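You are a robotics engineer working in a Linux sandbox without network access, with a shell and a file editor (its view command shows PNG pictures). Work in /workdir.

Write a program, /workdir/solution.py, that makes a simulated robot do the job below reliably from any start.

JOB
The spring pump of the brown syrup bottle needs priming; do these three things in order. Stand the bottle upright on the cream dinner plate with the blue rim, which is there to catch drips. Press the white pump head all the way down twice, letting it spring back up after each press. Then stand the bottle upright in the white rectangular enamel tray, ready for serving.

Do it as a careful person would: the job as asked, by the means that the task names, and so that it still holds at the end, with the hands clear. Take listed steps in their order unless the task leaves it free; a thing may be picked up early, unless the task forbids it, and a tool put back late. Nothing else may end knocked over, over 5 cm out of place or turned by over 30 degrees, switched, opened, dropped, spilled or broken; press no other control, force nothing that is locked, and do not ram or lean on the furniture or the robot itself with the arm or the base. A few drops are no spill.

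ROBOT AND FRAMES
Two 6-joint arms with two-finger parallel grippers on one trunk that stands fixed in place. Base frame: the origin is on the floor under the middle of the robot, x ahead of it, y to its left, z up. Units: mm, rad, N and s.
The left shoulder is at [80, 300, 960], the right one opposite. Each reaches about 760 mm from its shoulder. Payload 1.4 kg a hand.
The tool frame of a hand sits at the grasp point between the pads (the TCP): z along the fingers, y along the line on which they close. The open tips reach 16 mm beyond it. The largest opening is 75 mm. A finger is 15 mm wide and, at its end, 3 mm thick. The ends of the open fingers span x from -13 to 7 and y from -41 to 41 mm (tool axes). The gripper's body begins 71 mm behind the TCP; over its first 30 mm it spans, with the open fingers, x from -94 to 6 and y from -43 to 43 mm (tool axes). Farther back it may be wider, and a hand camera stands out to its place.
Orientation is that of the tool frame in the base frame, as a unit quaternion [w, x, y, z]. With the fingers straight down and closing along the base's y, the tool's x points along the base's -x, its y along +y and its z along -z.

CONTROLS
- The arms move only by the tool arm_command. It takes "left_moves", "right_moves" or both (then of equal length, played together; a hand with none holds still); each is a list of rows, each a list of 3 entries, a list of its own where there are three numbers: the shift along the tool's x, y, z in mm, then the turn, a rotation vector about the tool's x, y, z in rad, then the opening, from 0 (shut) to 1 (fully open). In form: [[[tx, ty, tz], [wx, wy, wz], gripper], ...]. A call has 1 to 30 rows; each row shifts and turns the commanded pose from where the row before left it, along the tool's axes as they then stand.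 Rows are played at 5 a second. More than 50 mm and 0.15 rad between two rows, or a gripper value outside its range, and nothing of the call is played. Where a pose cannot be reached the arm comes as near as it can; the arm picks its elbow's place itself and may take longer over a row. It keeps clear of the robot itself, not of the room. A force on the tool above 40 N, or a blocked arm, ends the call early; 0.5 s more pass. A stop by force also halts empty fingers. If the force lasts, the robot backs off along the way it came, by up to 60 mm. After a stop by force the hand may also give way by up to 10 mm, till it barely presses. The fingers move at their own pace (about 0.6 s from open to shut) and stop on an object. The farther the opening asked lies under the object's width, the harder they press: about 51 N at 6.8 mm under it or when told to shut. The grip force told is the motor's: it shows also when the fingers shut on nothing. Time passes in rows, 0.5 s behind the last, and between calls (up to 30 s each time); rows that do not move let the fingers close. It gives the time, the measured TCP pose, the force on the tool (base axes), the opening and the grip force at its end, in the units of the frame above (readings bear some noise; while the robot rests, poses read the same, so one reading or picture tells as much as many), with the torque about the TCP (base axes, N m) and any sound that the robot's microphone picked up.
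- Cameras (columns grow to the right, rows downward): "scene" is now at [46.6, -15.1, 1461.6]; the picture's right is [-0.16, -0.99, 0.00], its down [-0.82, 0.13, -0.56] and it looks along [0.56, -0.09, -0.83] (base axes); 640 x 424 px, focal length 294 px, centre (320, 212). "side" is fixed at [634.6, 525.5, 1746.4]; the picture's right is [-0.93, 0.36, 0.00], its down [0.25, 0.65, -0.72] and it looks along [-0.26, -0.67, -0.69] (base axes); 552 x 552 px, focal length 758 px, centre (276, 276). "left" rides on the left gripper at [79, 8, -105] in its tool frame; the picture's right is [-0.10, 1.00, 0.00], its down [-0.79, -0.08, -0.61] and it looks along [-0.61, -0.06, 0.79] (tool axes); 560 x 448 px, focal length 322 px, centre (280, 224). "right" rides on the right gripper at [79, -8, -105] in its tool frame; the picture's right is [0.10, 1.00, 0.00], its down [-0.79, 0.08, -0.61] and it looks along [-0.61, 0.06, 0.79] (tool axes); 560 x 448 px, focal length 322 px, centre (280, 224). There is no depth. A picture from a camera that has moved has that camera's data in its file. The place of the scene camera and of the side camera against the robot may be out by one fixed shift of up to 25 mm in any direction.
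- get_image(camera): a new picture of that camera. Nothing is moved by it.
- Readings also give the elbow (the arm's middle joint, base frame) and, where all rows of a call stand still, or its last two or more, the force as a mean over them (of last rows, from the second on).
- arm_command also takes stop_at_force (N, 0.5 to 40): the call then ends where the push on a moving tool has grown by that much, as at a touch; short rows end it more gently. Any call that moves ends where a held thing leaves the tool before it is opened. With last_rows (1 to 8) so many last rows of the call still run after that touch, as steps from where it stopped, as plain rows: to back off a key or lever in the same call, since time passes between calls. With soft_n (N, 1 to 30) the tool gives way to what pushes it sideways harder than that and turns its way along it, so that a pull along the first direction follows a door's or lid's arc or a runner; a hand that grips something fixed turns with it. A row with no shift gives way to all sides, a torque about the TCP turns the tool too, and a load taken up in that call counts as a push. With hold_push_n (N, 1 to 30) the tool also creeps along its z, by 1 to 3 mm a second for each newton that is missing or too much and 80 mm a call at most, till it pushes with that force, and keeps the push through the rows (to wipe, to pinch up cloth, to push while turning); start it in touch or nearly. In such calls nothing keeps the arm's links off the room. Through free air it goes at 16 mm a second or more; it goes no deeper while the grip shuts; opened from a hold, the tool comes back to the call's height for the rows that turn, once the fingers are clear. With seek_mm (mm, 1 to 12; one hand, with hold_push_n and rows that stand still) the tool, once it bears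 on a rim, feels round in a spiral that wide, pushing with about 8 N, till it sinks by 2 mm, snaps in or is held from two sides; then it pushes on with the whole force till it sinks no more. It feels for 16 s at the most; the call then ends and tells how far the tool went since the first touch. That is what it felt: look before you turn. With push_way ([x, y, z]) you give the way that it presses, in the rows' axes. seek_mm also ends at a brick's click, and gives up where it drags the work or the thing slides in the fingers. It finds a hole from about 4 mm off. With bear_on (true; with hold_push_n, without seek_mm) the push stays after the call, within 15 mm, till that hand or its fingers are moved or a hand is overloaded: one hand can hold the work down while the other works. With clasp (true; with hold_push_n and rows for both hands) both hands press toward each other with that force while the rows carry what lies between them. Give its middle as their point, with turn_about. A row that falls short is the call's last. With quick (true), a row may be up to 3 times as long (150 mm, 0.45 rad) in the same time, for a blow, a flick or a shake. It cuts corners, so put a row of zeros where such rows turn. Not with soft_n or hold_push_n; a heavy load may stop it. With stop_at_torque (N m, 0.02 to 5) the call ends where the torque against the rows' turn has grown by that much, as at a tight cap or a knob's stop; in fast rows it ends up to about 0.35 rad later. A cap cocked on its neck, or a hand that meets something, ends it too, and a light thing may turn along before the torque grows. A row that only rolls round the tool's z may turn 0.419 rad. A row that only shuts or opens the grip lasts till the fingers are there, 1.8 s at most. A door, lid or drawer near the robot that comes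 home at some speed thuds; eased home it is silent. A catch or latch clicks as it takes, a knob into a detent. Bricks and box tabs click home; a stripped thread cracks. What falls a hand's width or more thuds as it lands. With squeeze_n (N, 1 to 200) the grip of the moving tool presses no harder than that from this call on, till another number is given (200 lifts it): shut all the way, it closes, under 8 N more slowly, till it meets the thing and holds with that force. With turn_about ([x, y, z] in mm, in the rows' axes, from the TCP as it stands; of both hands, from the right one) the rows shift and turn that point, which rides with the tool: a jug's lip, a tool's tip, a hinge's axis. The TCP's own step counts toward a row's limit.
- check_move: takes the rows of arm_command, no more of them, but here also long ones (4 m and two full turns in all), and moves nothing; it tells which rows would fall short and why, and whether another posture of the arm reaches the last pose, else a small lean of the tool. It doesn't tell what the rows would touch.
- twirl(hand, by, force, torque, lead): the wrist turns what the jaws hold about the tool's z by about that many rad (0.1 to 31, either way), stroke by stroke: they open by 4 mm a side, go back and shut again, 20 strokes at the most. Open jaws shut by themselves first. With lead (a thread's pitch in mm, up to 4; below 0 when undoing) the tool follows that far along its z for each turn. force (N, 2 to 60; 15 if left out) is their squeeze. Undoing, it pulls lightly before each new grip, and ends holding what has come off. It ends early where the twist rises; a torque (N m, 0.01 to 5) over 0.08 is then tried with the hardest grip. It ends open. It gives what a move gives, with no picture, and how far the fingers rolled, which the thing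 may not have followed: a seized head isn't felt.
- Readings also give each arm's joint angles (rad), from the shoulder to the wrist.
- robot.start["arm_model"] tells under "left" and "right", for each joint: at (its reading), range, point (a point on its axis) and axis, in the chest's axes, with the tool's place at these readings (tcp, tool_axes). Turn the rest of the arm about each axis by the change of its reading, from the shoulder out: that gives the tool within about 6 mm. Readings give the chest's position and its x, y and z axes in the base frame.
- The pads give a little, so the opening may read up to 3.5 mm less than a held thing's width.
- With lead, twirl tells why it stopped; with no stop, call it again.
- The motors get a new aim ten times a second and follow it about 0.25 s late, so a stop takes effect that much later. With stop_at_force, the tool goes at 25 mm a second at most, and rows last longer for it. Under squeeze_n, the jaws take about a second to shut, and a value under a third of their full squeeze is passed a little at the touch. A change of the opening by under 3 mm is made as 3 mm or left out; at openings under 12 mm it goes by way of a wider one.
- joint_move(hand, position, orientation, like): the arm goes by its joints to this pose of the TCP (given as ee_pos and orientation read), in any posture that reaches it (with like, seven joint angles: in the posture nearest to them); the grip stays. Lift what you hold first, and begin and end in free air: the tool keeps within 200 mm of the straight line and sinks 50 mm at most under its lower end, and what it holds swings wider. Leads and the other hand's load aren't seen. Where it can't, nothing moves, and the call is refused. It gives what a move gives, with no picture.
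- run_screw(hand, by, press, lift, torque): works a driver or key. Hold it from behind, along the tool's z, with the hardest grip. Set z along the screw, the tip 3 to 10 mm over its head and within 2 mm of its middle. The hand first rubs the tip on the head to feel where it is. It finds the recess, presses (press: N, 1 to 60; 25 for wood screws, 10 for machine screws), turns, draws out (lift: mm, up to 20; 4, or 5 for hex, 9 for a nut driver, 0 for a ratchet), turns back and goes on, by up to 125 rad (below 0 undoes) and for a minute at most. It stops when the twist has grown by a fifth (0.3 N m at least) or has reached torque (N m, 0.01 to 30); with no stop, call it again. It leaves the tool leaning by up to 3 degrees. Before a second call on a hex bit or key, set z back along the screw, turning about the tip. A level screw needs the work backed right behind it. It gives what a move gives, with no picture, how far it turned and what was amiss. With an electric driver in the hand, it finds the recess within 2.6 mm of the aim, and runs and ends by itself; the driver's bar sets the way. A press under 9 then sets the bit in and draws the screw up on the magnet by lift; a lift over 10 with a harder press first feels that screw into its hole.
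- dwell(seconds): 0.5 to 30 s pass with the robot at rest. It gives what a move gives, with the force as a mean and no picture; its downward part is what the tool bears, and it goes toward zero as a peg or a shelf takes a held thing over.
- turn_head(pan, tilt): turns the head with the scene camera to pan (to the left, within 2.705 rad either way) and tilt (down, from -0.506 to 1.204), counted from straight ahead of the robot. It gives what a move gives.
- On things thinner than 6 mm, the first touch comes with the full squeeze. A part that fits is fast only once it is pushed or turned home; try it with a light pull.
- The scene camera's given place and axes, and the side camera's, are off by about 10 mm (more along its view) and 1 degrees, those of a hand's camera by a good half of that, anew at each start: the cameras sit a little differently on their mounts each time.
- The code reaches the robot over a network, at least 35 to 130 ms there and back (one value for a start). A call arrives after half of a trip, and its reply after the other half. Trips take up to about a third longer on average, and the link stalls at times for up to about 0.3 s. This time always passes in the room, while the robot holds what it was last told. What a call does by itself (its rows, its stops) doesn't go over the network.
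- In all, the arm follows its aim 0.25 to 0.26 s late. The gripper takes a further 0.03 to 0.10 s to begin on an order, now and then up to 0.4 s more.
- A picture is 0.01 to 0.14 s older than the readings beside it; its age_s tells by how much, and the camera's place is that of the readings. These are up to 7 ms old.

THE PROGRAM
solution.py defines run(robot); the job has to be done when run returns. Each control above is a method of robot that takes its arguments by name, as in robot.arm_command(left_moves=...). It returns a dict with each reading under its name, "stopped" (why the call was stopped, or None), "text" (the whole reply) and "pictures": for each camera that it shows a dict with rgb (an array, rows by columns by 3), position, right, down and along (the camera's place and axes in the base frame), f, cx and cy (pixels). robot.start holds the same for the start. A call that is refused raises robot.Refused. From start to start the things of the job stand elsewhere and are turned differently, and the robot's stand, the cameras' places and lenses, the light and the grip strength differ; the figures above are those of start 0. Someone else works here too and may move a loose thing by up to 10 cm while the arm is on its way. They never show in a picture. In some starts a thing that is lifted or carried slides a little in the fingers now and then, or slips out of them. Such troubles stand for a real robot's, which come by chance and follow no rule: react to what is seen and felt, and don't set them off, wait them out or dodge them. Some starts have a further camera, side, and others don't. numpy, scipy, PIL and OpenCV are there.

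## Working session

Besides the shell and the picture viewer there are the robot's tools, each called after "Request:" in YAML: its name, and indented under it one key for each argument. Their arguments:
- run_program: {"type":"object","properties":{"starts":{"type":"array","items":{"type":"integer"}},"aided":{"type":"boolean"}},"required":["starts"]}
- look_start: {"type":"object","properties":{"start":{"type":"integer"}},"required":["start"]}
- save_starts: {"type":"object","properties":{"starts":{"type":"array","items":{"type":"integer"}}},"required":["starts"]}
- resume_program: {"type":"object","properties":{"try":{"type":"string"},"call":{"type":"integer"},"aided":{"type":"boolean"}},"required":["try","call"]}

Start 0 reads:
clock: 0.0
left_ee_pos: [321.1, 299.7, 1032.2]
left_orientation: [0.035, 0.004, 0.999, 0.002]
left_force: [0.7, -0.1, -0.3]
left_wrist_torque: [-0.03, -0.03, 0.01]
left_grip_width: 75.0
left_grip_force: 0.0
left_joint angles: [0.005, 0.08, 0.0, 1.524, 1.466, 1.576, -0.003]
left_elbow: [100.9, 300.1, 1223.1]
right_ee_pos: [238.2, -461.4, 1034.0]
right_orientation: [0.003, 0.002, 1.0, 0.0]
right_force: [0.5, 0.8, 0.0]
right_wrist_torque: [0.03, -0.02, 0.01]
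right_grip_width: 75.0
right_grip_force: 0.2
right_joint angles: [-0.632, 0.024, 0.0, 1.585, 1.527, 1.567, -0.627]
right_elbow: [80.8, -316.1, 1223.8]
chest position: [-0.2, 0.1, 960.0]
chest axes: [[1.0, 0.0, 0.0], [0.0, 1.0, 0.0], [0.0, 0.0, 1.0]]
head pan, tilt: [-0.162, 0.972]
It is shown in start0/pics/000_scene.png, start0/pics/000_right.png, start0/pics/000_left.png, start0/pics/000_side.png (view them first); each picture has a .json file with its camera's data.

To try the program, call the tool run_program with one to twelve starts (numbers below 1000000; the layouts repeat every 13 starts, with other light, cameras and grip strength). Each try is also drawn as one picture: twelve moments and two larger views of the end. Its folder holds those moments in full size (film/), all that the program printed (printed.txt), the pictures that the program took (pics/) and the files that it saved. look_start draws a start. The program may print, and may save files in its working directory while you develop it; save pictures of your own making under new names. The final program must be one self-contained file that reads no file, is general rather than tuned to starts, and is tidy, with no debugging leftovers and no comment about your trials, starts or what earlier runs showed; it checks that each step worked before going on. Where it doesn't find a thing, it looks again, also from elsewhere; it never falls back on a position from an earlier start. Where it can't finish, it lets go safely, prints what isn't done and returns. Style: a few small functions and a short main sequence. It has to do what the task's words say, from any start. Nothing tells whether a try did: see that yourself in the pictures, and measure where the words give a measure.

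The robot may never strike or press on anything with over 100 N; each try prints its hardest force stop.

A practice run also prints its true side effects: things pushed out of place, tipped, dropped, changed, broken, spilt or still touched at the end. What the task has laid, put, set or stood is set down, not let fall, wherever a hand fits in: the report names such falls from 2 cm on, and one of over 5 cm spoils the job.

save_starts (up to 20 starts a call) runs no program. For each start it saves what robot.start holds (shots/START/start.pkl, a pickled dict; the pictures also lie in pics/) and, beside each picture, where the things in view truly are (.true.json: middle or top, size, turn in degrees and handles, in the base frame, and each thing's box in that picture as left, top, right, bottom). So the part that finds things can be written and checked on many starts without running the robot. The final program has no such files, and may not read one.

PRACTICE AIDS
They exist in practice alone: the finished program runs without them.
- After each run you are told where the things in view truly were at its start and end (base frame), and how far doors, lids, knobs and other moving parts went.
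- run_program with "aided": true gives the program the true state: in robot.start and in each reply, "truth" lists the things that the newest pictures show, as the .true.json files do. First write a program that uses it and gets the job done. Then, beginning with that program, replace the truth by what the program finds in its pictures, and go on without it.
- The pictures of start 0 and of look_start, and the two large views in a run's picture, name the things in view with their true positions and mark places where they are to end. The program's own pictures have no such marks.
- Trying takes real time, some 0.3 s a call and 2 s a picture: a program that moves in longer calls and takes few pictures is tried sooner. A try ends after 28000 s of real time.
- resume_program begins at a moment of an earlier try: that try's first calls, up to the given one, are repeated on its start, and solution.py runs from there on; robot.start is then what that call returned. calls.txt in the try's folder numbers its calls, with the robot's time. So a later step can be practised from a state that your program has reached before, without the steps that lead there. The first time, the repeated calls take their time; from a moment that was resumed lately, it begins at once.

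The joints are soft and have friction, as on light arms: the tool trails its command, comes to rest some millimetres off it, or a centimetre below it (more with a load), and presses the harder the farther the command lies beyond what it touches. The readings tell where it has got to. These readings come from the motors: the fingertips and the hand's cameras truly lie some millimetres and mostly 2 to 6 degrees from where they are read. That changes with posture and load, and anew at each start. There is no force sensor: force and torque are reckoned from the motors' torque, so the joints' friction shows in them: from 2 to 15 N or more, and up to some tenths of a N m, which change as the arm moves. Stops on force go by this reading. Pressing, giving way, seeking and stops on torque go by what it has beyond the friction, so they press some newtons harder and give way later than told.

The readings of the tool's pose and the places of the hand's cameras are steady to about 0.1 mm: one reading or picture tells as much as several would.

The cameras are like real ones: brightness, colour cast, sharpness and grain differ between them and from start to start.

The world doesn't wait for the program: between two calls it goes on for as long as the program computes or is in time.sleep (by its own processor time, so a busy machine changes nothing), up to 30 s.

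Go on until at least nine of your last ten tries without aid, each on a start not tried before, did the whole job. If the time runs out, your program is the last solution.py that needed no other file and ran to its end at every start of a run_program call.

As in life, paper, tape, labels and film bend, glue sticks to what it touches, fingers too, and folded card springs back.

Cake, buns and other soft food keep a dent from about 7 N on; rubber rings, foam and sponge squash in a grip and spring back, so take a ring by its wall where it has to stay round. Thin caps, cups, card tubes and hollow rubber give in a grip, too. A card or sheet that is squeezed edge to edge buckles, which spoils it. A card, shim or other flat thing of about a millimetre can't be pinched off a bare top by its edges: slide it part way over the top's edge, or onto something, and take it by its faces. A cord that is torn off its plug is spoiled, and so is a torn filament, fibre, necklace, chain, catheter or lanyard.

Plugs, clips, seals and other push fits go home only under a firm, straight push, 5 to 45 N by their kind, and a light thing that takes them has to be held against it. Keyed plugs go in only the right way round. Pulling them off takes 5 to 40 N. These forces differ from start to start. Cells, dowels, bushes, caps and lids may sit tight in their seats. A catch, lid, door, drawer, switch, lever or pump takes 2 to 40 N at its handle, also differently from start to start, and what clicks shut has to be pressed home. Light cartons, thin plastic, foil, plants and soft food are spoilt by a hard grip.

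```bash
cd /workdir; ls -laR . | head -50; cat start0/pics/*.json; nproc; free -g; python3 -c "import cv2, scipy, numpy; print(cv2.__version__, scipy.__version__, numpy.__version__)"; pip list 2>/dev/null
```

```text
.:
total 16
drwxr-xr-x  4 agent agent 4096 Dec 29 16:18 .
drwxr-xr-x 22 root  root  4096 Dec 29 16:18 ..
drwxr-xr-x  2 agent agent 4096 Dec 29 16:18 pics
drwxr-xr-x  3 agent agent 4096 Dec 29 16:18 start0

./pics:
total 8
drwxr-xr-x 2 agent agent 4096 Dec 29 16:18 .
drwxr-xr-x 4 agent agent 4096 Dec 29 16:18 ..

./start0:
total 12
drwxr-xr-x 3 agent agent 4096 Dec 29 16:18 .
drwxr-xr-x 4 agent agent 4096 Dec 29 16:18 ..
drwxr-xr-x 2 agent agent 4096 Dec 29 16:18 pics

./start0/pics:
total 1668
drwxr-xr-x 2 agent agent   4096 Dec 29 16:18 .
drwxr-xr-x 3 agent agent   4096 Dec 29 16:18 ..
-rw-r--r-- 1 agent agent    195 Jan  1  1970 000_left.json
-rw-r--r-- 1 agent agent 405279 Jan  1  1970 000_left.png
-rw-r--r-- 1 agent agent    198 Jan  1  1970 000_right.json
-rw-r--r-- 1 agent agent 367370 Jan  1  1970 000_right.png
-rw-r--r-- 1 agent agent    196 Jan  1  1970 000_scene.json
-rw-r--r-- 1 agent agent 440146 Jan  1  1970 000_scene.png
-rw-r--r-- 1 agent agent    195 Jan  1  1970 000_side.json
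-rw-r--r-- 1 agent agent 464285 Jan  1  1970 000_side.png
{"position": [234.1, 308.0, 1131.4], "right": [0.1071, 0.9942, 0.0115], "down": [0.7427, -0.0877, 0.6638], "along": [0.661, -0.0625, -0.7478], "f": 322.3, "cx": 280.0, "cy": 224.0, "age_s": 0.05}{"position": [159.0, -468.9, 1138.1], "right": [-0.0907, 0.9959, -0.0013], "down": [0.7842, 0.0722, 0.6164], "along": [0.6139, 0.0549, -0.7875], "f": 322.3, "cx": 280.0, "cy": 224.0, "age_s": 0.028}{"position": [46.6, -15.1, 1461.6], "right": [-0.1615, -0.9869, 0.0], "down": [-0.8157, 0.1334, -0.5629], "along": [0.5555, -0.0909, -0.8265], "f": 294.2, "cx": 320.0, "cy": 212.0, "age_s": 0.052}{"position": [634.6, 525.5, 1746.4], "right": [-0.932, 0.3625, 0.0], "down": [0.2517, 0.6472, -0.7195], "along": [-0.2608, -0.6706, -0.6944], "f": 758.3, "cx": 276.0, "cy": 276.0, "age_s": 0.067}2
               total        used        free      shared  buff/cache   available
Mem:               3           0           3           0           0           3
Swap:              0           0           0
4.12.0 1.16.1 2.3.5
```

View /workdir/start0/pics/000_scene.png

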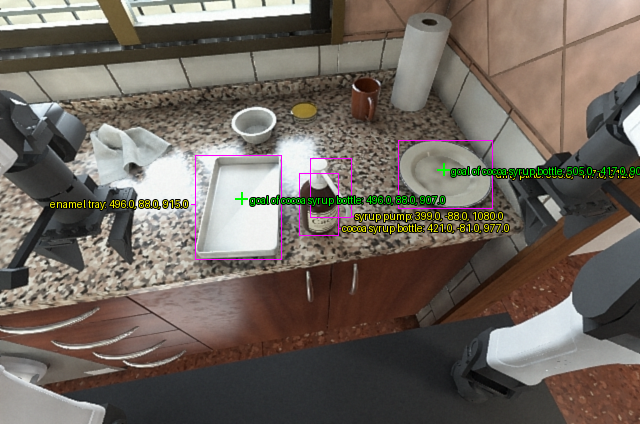

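View /workdir/start0/pics/000_right.png

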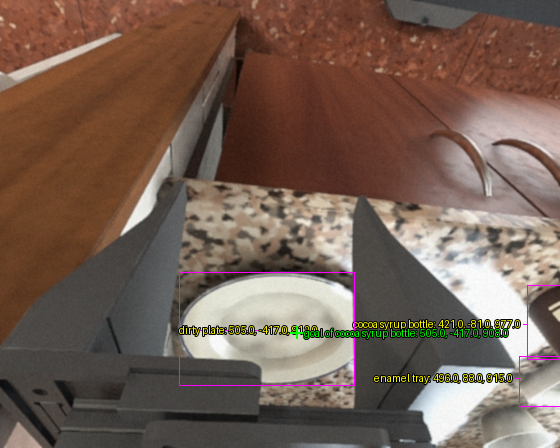

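View /workdir/start0/pics/000_left.png

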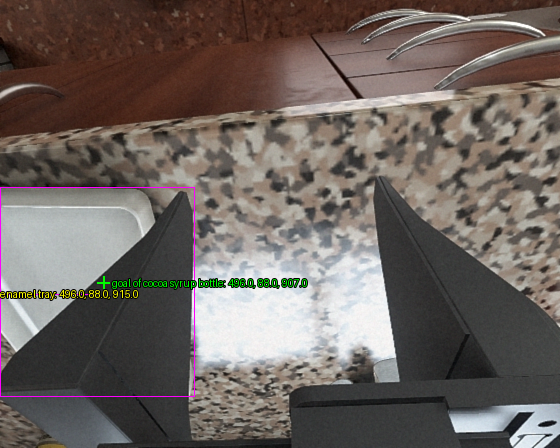

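View /workdir/start0/pics/000_side.png

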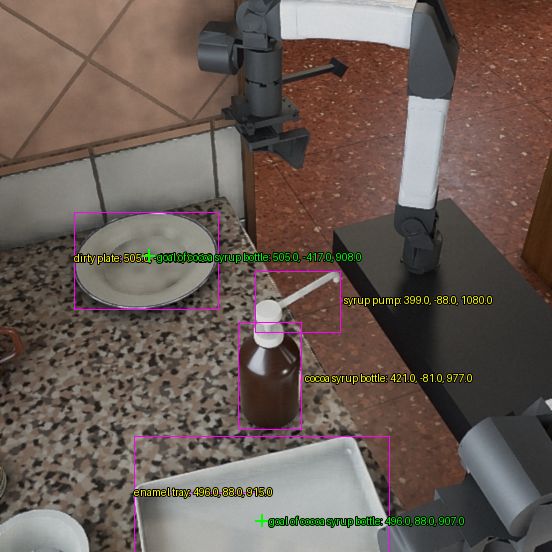

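Request:
save_starts:
  starts: [0,1,2,3,4,5,6,7,8,9,10,11,12,13,14,15,16,17,18,19]

```text
shots/0: start.pkl, pics/000_scene.true.json, pics/000_right.true.json, pics/000_left.true.json, pics/000_side.true.json
shots/1: start.pkl, pics/000_scene.true.json, pics/000_right.true.json, pics/000_left.true.json, pics/000_side.true.json
shots/2: start.pkl, pics/000_scene.true.json, pics/000_right.true.json, pics/000_left.true.json, pics/000_side.true.json
shots/3: start.pkl, pics/000_scene.true.json, pics/000_right.true.json, pics/000_left.true.json, pics/000_side.true.json
shots/4: start.pkl, pics/000_scene.true.json, pics/000_right.true.json, pics/000_left.true.json, pics/000_side.true.json
shots/5: start.pkl, pics/000_scene.true.json, pics/000_right.true.json, pics/000_left.true.json, pics/000_side.true.json
shots/6: start.pkl, pics/000_scene.true.json, pics/000_right.true.json, pics/000_left.true.json, pics/000_side.true.json
shots/7: start.pkl, pics/000_scene.true.json, pics/000_right.true.json, pics/000_left.true.json, pics/000_side.true.json
shots/8: start.pkl, pics/000_scene.true.json, pics/000_right.true.json, pics/000_left.true.json, pics/000_side.true.json
shots/9: start.pkl, pics/000_scene.true.json, pics/000_right.true.json, pics/000_left.true.json, pics/000_side.true.json
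shots/10: start.pkl, pics/000_scene.true.json, pics/000_right.true.json, pics/000_left.true.json, pics/000_side.true.json
shots/11: start.pkl, pics/000_scene.true.json, pics/000_right.true.json, pics/000_left.true.json, pics/000_side.true.json
shots/12: start.pkl, pics/000_scene.true.json, pics/000_right.true.json, pics/000_left.true.json, pics/000_side.true.json
shots/13: start.pkl, pics/000_scene.true.json, pics/000_right.true.json, pics/000_left.true.json, pics/000_side.true.json
shots/14: start.pkl, pics/000_scene.true.json, pics/000_right.true.json, pics/000_left.true.json, pics/000_side.true.json
shots/15: start.pkl, pics/000_scene.true.json, pics/000_right.true.json, pics/000_left.true.json, pics/000_side.true.json
shots/16: start.pkl, pics/000_scene.true.json, pics/000_right.true.json, pics/000_left.true.json, pics/000_side.true.json
shots/17: start.pkl, pics/000_scene.true.json, pics/000_right.true.json, pics/000_left.true.json, pics/000_side.true.json
shots/18: start.pkl, pics/000_scene.true.json, pics/000_right.true.json, pics/000_left.true.json, pics/000_side.true.json
shots/19: start.pkl, pics/000_scene.true.json, pics/000_right.true.json, pics/000_left.true.json, pics/000_side.true.json
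```

```bash
cd /workdir; ls shots/0 shots/0/pics; cat shots/0/pics/000_scene.true.json; echo; python3 -c "
import pickle,numpy as np
s=pickle.load(open('shots/0/start.pkl','rb'))
for k,v in s.items():
    if k=='pictures':
        for c,p in v.items(): print(c,{a:(b if a!='rgb' else b.shape) for a,b in p.items()})
    else: print(k,':',v)
"
```

```text
shots/0:
pics
start.pkl

shots/0/pics:
000_left.json
000_left.png
000_left.true.json
000_right.json
000_right.png
000_right.true.json
000_scene.json
000_scene.png
000_scene.true.json
000_side.json
000_side.png
000_side.true.json
{"time_s": 0.0, "things": [{"name": "cocoa syrup bottle", "centre": [421.0, -81.0, 977.0], "size": [80.0, 80.0, 154.0], "yaw": -73.0, "tilt": 0, "foot_top_z": [900.0, 1054.0], "box": [299, 173, 338, 235]}, {"name": "dirty plate", "centre": [505.0, -417.0, 912.0], "size": [230.0, 230.0, 24.0], "yaw": 173.0, "tilt": 0, "foot_top_z": [900.0, 924.0], "box": [398, 140, 492, 208]}, {"name": "syrup pump", "centre": [399.0, -88.0, 1080.0], "moves": "slides", "axis": [0.0, 0.0, -1.0], "now": -0.0, "shut_open": [0.0, 16.0], "box": [310, 158, 351, 217]}, {"name": "enamel tray", "centre": [496.0, 88.0, 915.0], "size": [280.0, 170.0, 30.0], "yaw": -7.0, "tilt": 0, "foot_top_z": [900.0, 930.0], "box": [195, 155, 281, 259]}]}
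stopped : None
text : clock: 0.0
left_ee_pos: [321.1, 299.7, 1032.2]
left_orientation: [0.035, 0.004, 0.999, 0.002]
left_force: [0.7, -0.1, -0.3]
left_wrist_torque: [-0.03, -0.03, 0.01]
left_grip_width: 75.0
left_grip_force: 0.0
left_joint angles: [0.005, 0.08, 0.0, 1.524, 1.466, 1.576, -0.003]
left_elbow: [100.9, 300.1, 1223.1]
right_ee_pos: [238.2, -461.4, 1034.0]
right_orientation: [0.003, 0.002, 1.0, 0.0]
right_force: [0.5, 0.8, 0.0]
right_wrist_torque: [0.03, -0.02, 0.01]
right_grip_width: 75.0
right_grip_force: 0.2
right_joint angles: [-0.632, 0.024, 0.0, 1.585, 1.527, 1.567, -0.627]
right_elbow: [80.8, -316.1, 1223.8]
chest position: [-0.2, 0.1, 960.0]
chest axes: [[1.0, 0.0, 0.0], [0.0, 1.0, 0.0], [0.0, 0.0, 1.0]]
head pan, tilt: [-0.162, 0.972]
clock : 0.0
left_ee_pos : [321.1, 299.7, 1032.2]
left_orientation : [0.035, 0.004, 0.999, 0.002]
left_force : [0.7, -0.1, -0.3]
left_wrist_torque : [-0.03, -0.03, 0.01]
left_grip_width : 75.0
left_grip_force : 0.0
left_joint angles : [0.005, 0.08, 0.0, 1.524, 1.466, 1.576, -0.003]
left_elbow : [100.9, 300.1, 1223.1]
right_ee_pos : [238.2, -461.4, 1034.0]
right_orientation : [0.003, 0.002, 1.0, 0.0]
right_force : [0.5, 0.8, 0.0]
right_wrist_torque : [0.03, -0.02, 0.01]
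right_grip_width : 75.0
right_grip_force : 0.2
right_joint angles : [-0.632, 0.024, 0.0, 1.585, 1.527, 1.567, -0.627]
right_elbow : [80.8, -316.1, 1223.8]
chest position : [-0.2, 0.1, 960.0]
chest axes : [[1.0, 0.0, 0.0], [0.0, 1.0, 0.0], [0.0, 0.0, 1.0]]
head pan, tilt : [-0.162, 0.972]
scene {'position': array([  46.6,  -15.1, 1461.6]), 'right': array([-0.1615, -0.9869,  0.    ]), 'down': array([-0.8157,  0.1334, -0.5629]), 'along': array([ 0.5555, -0.0909, -0.8265]), 'f': 294.2, 'cx': 320.0, 'cy': 212.0, 'age_s': 0.052, 'rgb': (424, 640, 3)}
right {'position': array([ 159. , -468.9, 1138.1]), 'right': array([-0.0907,  0.9959, -0.0013]), 'down': array([0.7842, 0.0722, 0.6164]), 'along': array([ 0.6139,  0.0549, -0.7875]), 'f': 322.3, 'cx': 280.0, 'cy': 224.0, 'age_s': 0.028, 'rgb': (448, 560, 3)}
left {'position': array([ 234.1,  308. , 1131.4]), 'right': array([0.1071, 0.9942, 0.0115]), 'down': array([ 0.7427, -0.0877,  0.6638]), 'along': array([ 0.661 , -0.0625, -0.7478]), 'f': 322.3, 'cx': 280.0, 'cy': 224.0, 'age_s': 0.05, 'rgb': (448, 560, 3)}
side {'position': array([ 634.6,  525.5, 1746.4]), 'right': array([-0.932 ,  0.3625,  0.    ]), 'down': array([ 0.2517,  0.6472, -0.7195]), 'along': array([-0.2608, -0.6706, -0.6944]), 'f': 758.3, 'cx': 276.0, 'cy': 276.0, 'age_s': 0.067, 'rgb': (552, 552, 3)}
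arm_model : {'left': {'at': [0.00559, 0.08081, 0.0, 1.52385, 1.46677, 1.57586, -0.00367], 'range': [[-2.58309, 3.01942], [-1.53589, 2.05949], [0.0, 0.0], [0.03491, 3.05433], [-1.53589, 1.53589], [0.03491, 3.10669], [-2.05949, 2.05949]], 'point': [[60.0, 300.0, -40.9], [80.0, 299.9, 0.0], [80.0, 299.9, 0.0], [101.3, 299.7, 263.1], [348.2, 298.4, 314.8], [392.8, 298.2, 243.7], [355.9, 298.5, 205.7]], 'axis': [[0.0, 0.0, -1.0], [0.0055, 1.0, 0.0], [0.0, 0.0, 0.0], [0.0055, 1.0, 0.0], [0.0055, 1.0, 0.0], [0.9975, -0.0055, 0.0699], [-0.07, -0.0047, 0.9975]], 'slides': [False, False, False, False, False, False, False], 'tcp': [321.1, 299.6, 72.0], 'tool_axes': [[-0.9975, 0.0092, -0.0699], [0.0089, 0.9999, 0.0053], [0.07, 0.0047, -0.9975]]}, 'right': {'at': [-0.63163, 0.02391, 0.0, 1.58424, 1.52786, 1.56696, -0.62605], 'range': [[-2.58309, 3.01942], [-1.53589, 2.05949], [0.0, 0.0], [0.03491, 3.05433], [-1.53589, 1.53589], [0.03491, 3.10669], [-2.05949, 2.05949]], 'point': [[60.0, -300.0, -40.9], [76.2, -311.8, 0.0], [76.2, -311.8, 0.0], [81.3, -315.5, 263.9], [280.7, -461.4, 314.7], [312.8, -485.0, 240.9], [281.2, -461.7, 205.4]], 'axis': [[0.0, 0.0, 1.0], [0.5905, 0.807, 0.0], [0.0, 0.0, 0.0], [0.5905, 0.807, 0.0], [0.5905, 0.807, 0.0], [-0.807, 0.5905, -0.0056], [0.0067, -0.0002, -1.0]], 'slides': [False, False, False, False, False, False, False], 'tcp': [238.1, -461.5, 74.1], 'tool_axes': [[-1.0, 0.0056, -0.0067], [0.0056, 1.0, -0.0002], [0.0067, -0.0002, -1.0]]}}
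```

```bash
cd /workdir; cat > lst.py <<'E'
import pickle,json,numpy as np,glob
from PIL import Image
for i in range(20):
    s=pickle.load(open(f'shots/{i}/start.pkl','rb'))
    T={}
    for f in glob.glob(f'shots/{i}/pics/*.true.json'):
        for t in json.load(open(f))['things']: T[t['name']]=t
    print(i,list(s['pictures']),'L',s['left_ee_pos'],'R',s['right_ee_pos'],s['head pan, tilt'],s['chest position'],s['pictures']['scene']['position'],s['pictures']['scene']['f'],s['pictures']['scene']['rgb'].shape, s['pictures']['left']['f'],s['pictures']['left']['rgb'].shape)
    for n,t in T.items(): print('    ',n,t['centre'],t.get('size'),t.get('yaw'),t.get('foot_top_z'),t.get('shut_open'))
E
python3 lst.py
python3 - <<'E'
from PIL import Image
for k in range(4):
    W=Image.new('RGB',(1280,424*3))
    for j in range(6):
        i=k*6+j
        if i>=20: break
        im=Image.open(f'/workdir/shots/{i}/pics/000_scene.png')
        W.paste(im,((j%2)*640,(j//2)*424))
    W.save(f'/workdir/pics/m{k}.png')
E
```

```text
0 ['scene', 'right', 'left', 'side'] L [321.1, 299.7, 1032.2] R [238.2, -461.4, 1034.0] [-0.162, 0.972] [-0.2, 0.1, 960.0] [  46.6  -15.1 1461.6] 294.2 (424, 640, 3) 322.3 (448, 560, 3)
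     cocoa syrup bottle [421.0, -81.0, 977.0] [80.0, 80.0, 154.0] -73.0 [900.0, 1054.0] None
     dirty plate [505.0, -417.0, 912.0] [230.0, 230.0, 24.0] 173.0 [900.0, 924.0] None
     syrup pump [399.0, -88.0, 1080.0] None None None [0.0, 16.0]
     enamel tray [496.0, 88.0, 915.0] [280.0, 170.0, 30.0] -7.0 [900.0, 930.0] None
1 ['scene', 'right', 'left', 'side'] L [297.5, 244.5, 883.6] R [307.1, -300.6, 884.4] [0.056, 0.812] [-0.0, -0.0, 959.8] [  61.5    6.  1477.9] 313.1 (424, 640, 3) 322.3 (448, 560, 3)
     cocoa syrup bottle [504.0, -47.0, 977.0] [80.0, 80.0, 154.0] -62.0 [900.0, 1054.0] None
     dirty plate [584.0, -318.0, 912.0] [230.0, 230.0, 24.0] 125.0 [900.0, 924.0] None
     syrup pump [484.0, -58.0, 1080.0] None None None [0.0, 16.0]
     enamel tray [496.0, 313.0, 915.0] [280.0, 170.0, 30.0] -51.0 [900.0, 930.0] None
     left window cupboard door [408.0, 239.0, 503.0] None None None [0.0, 100.0]
     right window cupboard door [408.0, -204.0, 504.0] None None None [0.0, 88.0]
2 ['scene', 'right', 'left', 'side'] L [305.6, 302.6, 885.3] R [306.5, -300.3, 884.4] [0.119, 1.023] [0.1, 0.0, 960.0] [  42.5   10.6 1457. ] 251.5 (424, 640, 3) 322.3 (448, 560, 3)
     cocoa syrup bottle [501.0, 35.0, 977.0] [80.0, 80.0, 154.0] 20.0 [900.0, 1054.0] None
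     dirty plate [606.0, -176.0, 912.0] [230.0, 230.0, 24.0] 163.0 [900.0, 924.0] None
     syrup pump [509.0, 13.0, 1080.0] None None None [0.0, 16.0]
     enamel tray [494.0, 437.0, 915.0] [280.0, 170.0, 30.0] -83.0 [900.0, 930.0] None
     right window cupboard door [408.0, -304.0, 504.0] None None None [0.0, 88.0]
     top kitchen drawer [610.0, 573.0, 752.0] None None None [0.0, 432.0]
     left window cupboard door [408.0, 139.0, 503.0] None None None [0.0, 100.0]
3 ['scene', 'right', 'left', 'side'] L [299.5, 246.3, 884.8] R [306.6, -297.7, 884.5] [0.161, 0.984] [0.0, 0.1, 959.9] [  45.7   14.8 1460.6] 314.9 (424, 640, 3) 322.3 (448, 560, 3)
     cocoa syrup bottle [485.0, 40.0, 977.0] [80.0, 80.0, 154.0] -147.0 [900.0, 1054.0] None
     dirty plate [600.0, -278.0, 912.0] [230.0, 230.0, 24.0] 91.0 [900.0, 924.0] None
     syrup pump [473.0, 59.0, 1080.0] None None None [0.0, 16.0]
     enamel tray [473.0, 305.0, 915.0] [280.0, 170.0, 30.0] -72.0 [900.0, 930.0] None
     right window cupboard door [408.0, -304.0, 504.0] None None None [0.0, 88.0]
     left window cupboard door [408.0, 139.0, 503.0] None None None [0.0, 100.0]
4 ['scene', 'right', 'left', 'side'] L [306.0, 297.8, 1032.9] R [238.1, -461.4, 1034.0] [0.023, 0.925] [0.1, 0.1, 960.0] [  52.3    2.3 1466.3] 254.3 (424, 640, 3) 322.3 (448, 560, 3)
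     cocoa syrup bottle [608.0, -24.0, 977.0] [80.0, 80.0, 154.0] 89.0 [900.0, 1054.0] None
     dirty plate [473.0, -305.0, 912.0] [230.0, 230.0, 24.0] 95.0 [900.0, 924.0] None
     syrup pump [631.0, -24.0, 1080.0] None None None [0.0, 16.0]
     enamel tray [459.0, 285.0, 915.0] [280.0, 170.0, 30.0] 43.0 [900.0, 930.0] None
     top kitchen drawer [560.0, 523.0, 752.0] None None None [0.0, 432.0]
5 ['scene', 'right', 'left', 'side'] L [293.7, 378.7, 884.8] R [306.0, -296.9, 884.4] [0.237, 0.899] [-0.1, -0.1, 959.8] [  51.6   23.7 1468.7] 252.1 (424, 640, 3) 322.3 (448, 560, 3)
     cocoa syrup bottle [638.0, 77.0, 977.0] [80.0, 80.0, 154.0] 152.0 [900.0, 1054.0] None
     dirty plate [517.0, -259.0, 912.0] [230.0, 230.0, 24.0] 86.0 [900.0, 924.0] None
     syrup pump [649.0, 97.0, 1080.0] None None None [0.0, 16.0]
     enamel tray [496.0, 319.0, 915.0] [280.0, 170.0, 30.0] -134.0 [900.0, 930.0] None
     right window cupboard door [408.0, -254.0, 504.0] None None None [0.0, 88.0]
     top kitchen drawer [610.0, 623.0, 752.0] None None None [0.0, 432.0]
     left window cupboard door [408.0, 189.0, 503.0] None None None [0.0, 100.0]
6 ['scene', 'right', 'left', 'side'] L [305.6, 298.1, 885.2] R [305.8, -298.2, 884.3] [-0.103, 0.637] [-0.1, -0.3, 960.2] [  72.8  -12.2 1497.7] 244.7 (424, 640, 3) 322.3 (448, 560, 3)
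     cocoa syrup bottle [632.0, -68.0, 977.0] [80.0, 80.0, 154.0] -88.0 [900.0, 1054.0] None
     dirty plate [561.0, -295.0, 912.0] [230.0, 230.0, 24.0] -92.0 [900.0, 924.0] None
     syrup pump [609.0, -69.0, 1080.0] None None None [0.0, 16.0]
     enamel tray [527.0, 213.0, 915.0] [280.0, 170.0, 30.0] -103.0 [900.0, 930.0] None
     top kitchen drawer [610.0, 473.0, 752.0] None None None [0.0, 432.0]
     right window cupboard door [408.0, -404.0, 504.0] None None None [0.0, 88.0]
7 ['scene', 'right', 'left', 'side'] L [309.0, 302.4, 885.7] R [305.9, -302.5, 884.3] [0.047, 0.946] [-0.0, 0.1, 959.9] [  50.2    4.6 1464. ] 320.0 (424, 640, 3) 322.3 (448, 560, 3)
     cocoa syrup bottle [463.0, -53.0, 977.0] [80.0, 80.0, 154.0] 86.0 [900.0, 1054.0] None
     dirty plate [581.0, -341.0, 912.0] [230.0, 230.0, 24.0] -166.0 [900.0, 924.0] None
     syrup pump [486.0, -55.0, 1080.0] None None None [0.0, 16.0]
     enamel tray [516.0, 361.0, 915.0] [280.0, 170.0, 30.0] -119.0 [900.0, 930.0] None
     right window cupboard door [408.0, -304.0, 504.0] None None None [0.0, 88.0]
     top kitchen drawer [610.0, 573.0, 752.0] None None None [0.0, 432.0]
     left window cupboard door [408.0, 139.0, 503.0] None None None [0.0, 100.0]
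8 ['scene', 'right', 'left', 'side'] L [305.9, 298.8, 1033.3] R [238.3, -461.9, 1034.6] [-0.108, 0.833] [0.1, 0.1, 959.9] [  59.5  -11.4 1475.7] 252.3 (424, 640, 3) 322.3 (448, 560, 3)
     cocoa syrup bottle [413.0, -80.0, 977.0] [80.0, 80.0, 154.0] -163.0 [900.0, 1054.0] None
     dirty plate [431.0, -315.0, 912.0] [230.0, 230.0, 24.0] 98.0 [900.0, 924.0] None
     syrup pump [406.0, -58.0, 1080.0] None None None [0.0, 16.0]
     enamel tray [459.0, 268.0, 915.0] [280.0, 170.0, 30.0] 115.0 [900.0, 930.0] None
     white tub [672.0, 110.0, 925.0] [124.0, 118.0, 50.0] -90.0 [900.0, 950.0] None
9 ['scene', 'right', 'left', 'side'] L [299.1, 246.0, 884.3] R [292.7, -376.6, 884.2] [0.014, 0.902] [0.0, -0.1, 960.1] [5.4200e+01 1.3000e+00 1.4683e+03] 257.7 (424, 640, 3) 322.3 (448, 560, 3)
     cocoa syrup bottle [472.0, 55.0, 977.0] [80.0, 80.0, 154.0] 19.0 [900.0, 1054.0] None
     dirty plate [467.0, -273.0, 912.0] [230.0, 230.0, 24.0] -82.0 [900.0, 924.0] None
     syrup pump [479.0, 33.0, 1080.0] None None None [0.0, 16.0]
     enamel tray [502.0, 351.0, 915.0] [280.0, 170.0, 30.0] -31.0 [900.0, 930.0] None
     left window cupboard door [408.0, 189.0, 503.0] None None None [0.0, 100.0]
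     right window cupboard door [408.0, -254.0, 504.0] None None None [0.0, 88.0]
10 ['scene', 'right', 'left', 'side'] L [308.8, 301.4, 884.8] R [306.9, -299.4, 884.2] [-0.042, 0.909] [0.0, -0.1, 960.0] [  53.5   -4.1 1467.7] 272.0 (424, 640, 3) 322.3 (448, 560, 3)
     cocoa syrup bottle [504.0, 22.0, 977.0] [80.0, 80.0, 154.0] -137.0 [900.0, 1054.0] None
     dirty plate [542.0, -326.0, 912.0] [230.0, 230.0, 24.0] -62.0 [900.0, 924.0] None
     syrup pump [488.0, 39.0, 1080.0] None None None [0.0, 16.0]
     enamel tray [572.0, 254.0, 915.0] [280.0, 170.0, 30.0] 12.0 [900.0, 930.0] None
     left window cupboard door [408.0, 239.0, 503.0] None None None [0.0, 100.0]
     right window cupboard door [408.0, -204.0, 504.0] None None None [0.0, 88.0]
11 ['scene', 'right', 'left', 'side'] L [305.2, 300.0, 885.7] R [396.7, -298.0, 884.3] [0.201, 0.824] [-0.0, 0.0, 959.9] [  58.6   21.3 1476.5] 298.8 (424, 640, 3) 322.3 (448, 560, 3)
     cocoa syrup bottle [541.0, -45.0, 977.0] [80.0, 80.0, 154.0] 65.0 [900.0, 1054.0] None
     dirty plate [689.0, -293.0, 912.0] [230.0, 230.0, 24.0] 30.0 [900.0, 924.0] None
     syrup pump [562.0, -55.0, 1080.0] None None None [0.0, 16.0]
     enamel tray [592.0, 277.0, 915.0] [280.0, 170.0, 30.0] 9.0 [900.0, 930.0] None
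     right window cupboard door [508.0, -304.0, 504.0] None None None [0.0, 88.0]
12 ['scene', 'right', 'left', 'side'] L [306.6, 302.7, 1031.7] R [497.2, -297.0, 1035.0] [-0.075, 0.902] [0.1, -0.1, 959.9] [  54.1   -7.5 1468.5] 263.6 (424, 640, 3) 322.3 (448, 560, 3)
     cocoa syrup bottle [662.0, 89.0, 977.0] [80.0, 80.0, 154.0] 22.0 [900.0, 1054.0] None
     dirty plate [434.0, -157.0, 912.0] [230.0, 230.0, 24.0] -75.0 [900.0, 924.0] None
     syrup pump [670.0, 68.0, 1080.0] None None None [0.0, 16.0]
     enamel tray [473.0, 210.0, 915.0] [280.0, 170.0, 30.0] -72.0 [900.0, 930.0] None
     dirty mug [771.0, -230.0, 948.0] [117.0, 78.0, 95.0] 180.0 [900.0, 995.0] None
     kitchen roll [830.0, -390.0, 1015.0] [112.0, 112.0, 230.0] -90.0 [900.0, 1130.0] None
     tin of board oil [810.0, -50.0, 911.0] [80.0, 80.0, 22.0] -90.0 [900.0, 922.0] None
13 ['scene', 'right', 'left', 'side'] L [321.3, 299.4, 1030.6] R [236.8, -463.4, 1034.5] [-0.281, 1.018] [-0.1, 0.2, 960.1] [  40.1  -24.8 1457.5] 303.6 (424, 640, 3) 322.3 (448, 560, 3)
     cocoa syrup bottle [421.0, -81.0, 977.0] [80.0, 80.0, 154.0] -73.0 [900.0, 1054.0] None
     dirty plate [505.0, -417.0, 912.0] [230.0, 230.0, 24.0] 173.0 [900.0, 924.0] None
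     syrup pump [399.0, -88.0, 1080.0] None None None [0.0, 16.0]
     enamel tray [496.0, 88.0, 915.0] [280.0, 170.0, 30.0] -7.0 [900.0, 930.0] None
14 ['scene', 'right', 'left', 'side'] L [299.2, 246.1, 885.1] R [306.9, -299.4, 884.7] [-0.01, 0.819] [-0.3, -0.0, 960.1] [ 6.1200e+01 -1.2000e+00  1.4772e+03] 303.0 (424, 640, 3) 322.3 (448, 560, 3)
     cocoa syrup bottle [504.0, -47.0, 977.0] [80.0, 80.0, 154.0] -62.0 [900.0, 1054.0] None
     dirty plate [584.0, -318.0, 912.0] [230.0, 230.0, 24.0] 125.0 [900.0, 924.0] None
     syrup pump [484.0, -58.0, 1080.0] None None None [0.0, 16.0]
     enamel tray [496.0, 313.0, 915.0] [280.0, 170.0, 30.0] -51.0 [900.0, 930.0] None
     left window cupboard door [408.0, 239.0, 503.0] None None None [0.0, 100.0]
     right window cupboard door [408.0, -204.0, 504.0] None None None [0.0, 88.0]
15 ['scene', 'right', 'left', 'side'] L [305.4, 297.9, 885.3] R [306.3, -300.2, 884.4] [0.188, 0.737] [0.1, 0.1, 960.0] [  65.1   21.2 1486. ] 327.4 (424, 640, 3) 322.3 (448, 560, 3)
     cocoa syrup bottle [501.0, 35.0, 977.0] [80.0, 80.0, 154.0] 20.0 [900.0, 1054.0] None
     dirty plate [606.0, -176.0, 912.0] [230.0, 230.0, 24.0] 163.0 [900.0, 924.0] None
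     syrup pump [509.0, 13.0, 1080.0] None None None [0.0, 16.0]
     enamel tray [494.0, 437.0, 915.0] [280.0, 170.0, 30.0] -83.0 [900.0, 930.0] None
     right window cupboard door [408.0, -304.0, 504.0] None None None [0.0, 88.0]
     left window cupboard door [408.0, 139.0, 503.0] None None None [0.0, 100.0]
     top kitchen drawer [610.0, 573.0, 752.0] None None None [0.0, 432.0]
16 ['scene', 'right', 'left', 'side'] L [298.9, 246.2, 884.2] R [306.7, -297.1, 884.3] [0.099, 0.923] [-0.1, 0.1, 960.1] [  51.9    9.8 1466.3] 309.4 (424, 640, 3) 322.3 (448, 560, 3)
     cocoa syrup bottle [485.0, 40.0, 977.0] [80.0, 80.0, 154.0] -147.0 [900.0, 1054.0] None
     dirty plate [600.0, -278.0, 912.0] [230.0, 230.0, 24.0] 91.0 [900.0, 924.0] None
     syrup pump [473.0, 59.0, 1080.0] None None None [0.0, 16.0]
     enamel tray [473.0, 305.0, 915.0] [280.0, 170.0, 30.0] -72.0 [900.0, 930.0] None
     right window cupboard door [408.0, -304.0, 504.0] None None None [0.0, 88.0]
     left window cupboard door [408.0, 139.0, 503.0] None None None [0.0, 100.0]
17 ['scene', 'right', 'left', 'side'] L [306.0, 302.0, 1033.1] R [238.1, -461.1, 1033.9] [0.075, 0.866] [0.1, 0.1, 960.0] [  57.     7.7 1472.1] 317.6 (424, 640, 3) 322.3 (448, 560, 3)
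     cocoa syrup bottle [608.0, -24.0, 977.0] [80.0, 80.0, 154.0] 89.0 [900.0, 1054.0] None
     dirty plate [473.0, -305.0, 912.0] [230.0, 230.0, 24.0] 95.0 [900.0, 924.0] None
     syrup pump [631.0, -24.0, 1080.0] None None None [0.0, 16.0]
     enamel tray [459.0, 285.0, 915.0] [280.0, 170.0, 30.0] 43.0 [900.0, 930.0] None
     top kitchen drawer [560.0, 523.0, 752.0] None None None [0.0, 432.0]
18 ['scene', 'right', 'left', 'side'] L [293.8, 378.8, 884.5] R [306.2, -300.2, 884.6] [0.094, 0.976] [0.1, -0.0, 960.0] [  47.2    8.8 1461.3] 253.9 (424, 640, 3) 322.3 (448, 560, 3)
     cocoa syrup bottle [638.0, 77.0, 977.0] [80.0, 80.0, 154.0] 152.0 [900.0, 1054.0] None
     dirty plate [517.0, -259.0, 912.0] [230.0, 230.0, 24.0] 86.0 [900.0, 924.0] None
     syrup pump [649.0, 97.0, 1080.0] None None None [0.0, 16.0]
     enamel tray [496.0, 319.0, 915.0] [280.0, 170.0, 30.0] -134.0 [900.0, 930.0] None
     right window cupboard door [408.0, -254.0, 504.0] None None None [0.0, 88.0]
     top kitchen drawer [610.0, 623.0, 752.0] None None None [0.0, 432.0]
     left window cupboard door [408.0, 189.0, 503.0] None None None [0.0, 100.0]
19 ['scene', 'right', 'left', 'side'] L [304.8, 299.6, 885.0] R [306.2, -302.8, 884.4] [0.101, 0.873] [-0.0, -0.0, 960.0] [  56.2   10.5 1471.4] 257.5 (424, 640, 3) 322.3 (448, 560, 3)
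     cocoa syrup bottle [632.0, -68.0, 977.0] [80.0, 80.0, 154.0] -88.0 [900.0, 1054.0] None
     dirty plate [561.0, -295.0, 912.0] [230.0, 230.0, 24.0] -92.0 [900.0, 924.0] None
     syrup pump [609.0, -69.0, 1080.0] None None None [0.0, 16.0]
     enamel tray [527.0, 213.0, 915.0] [280.0, 170.0, 30.0] -103.0 [900.0, 930.0] None
     top kitchen drawer [610.0, 473.0, 752.0] None None None [0.0, 432.0]
     right window cupboard door [408.0, -404.0, 504.0] None None None [0.0, 88.0]
```

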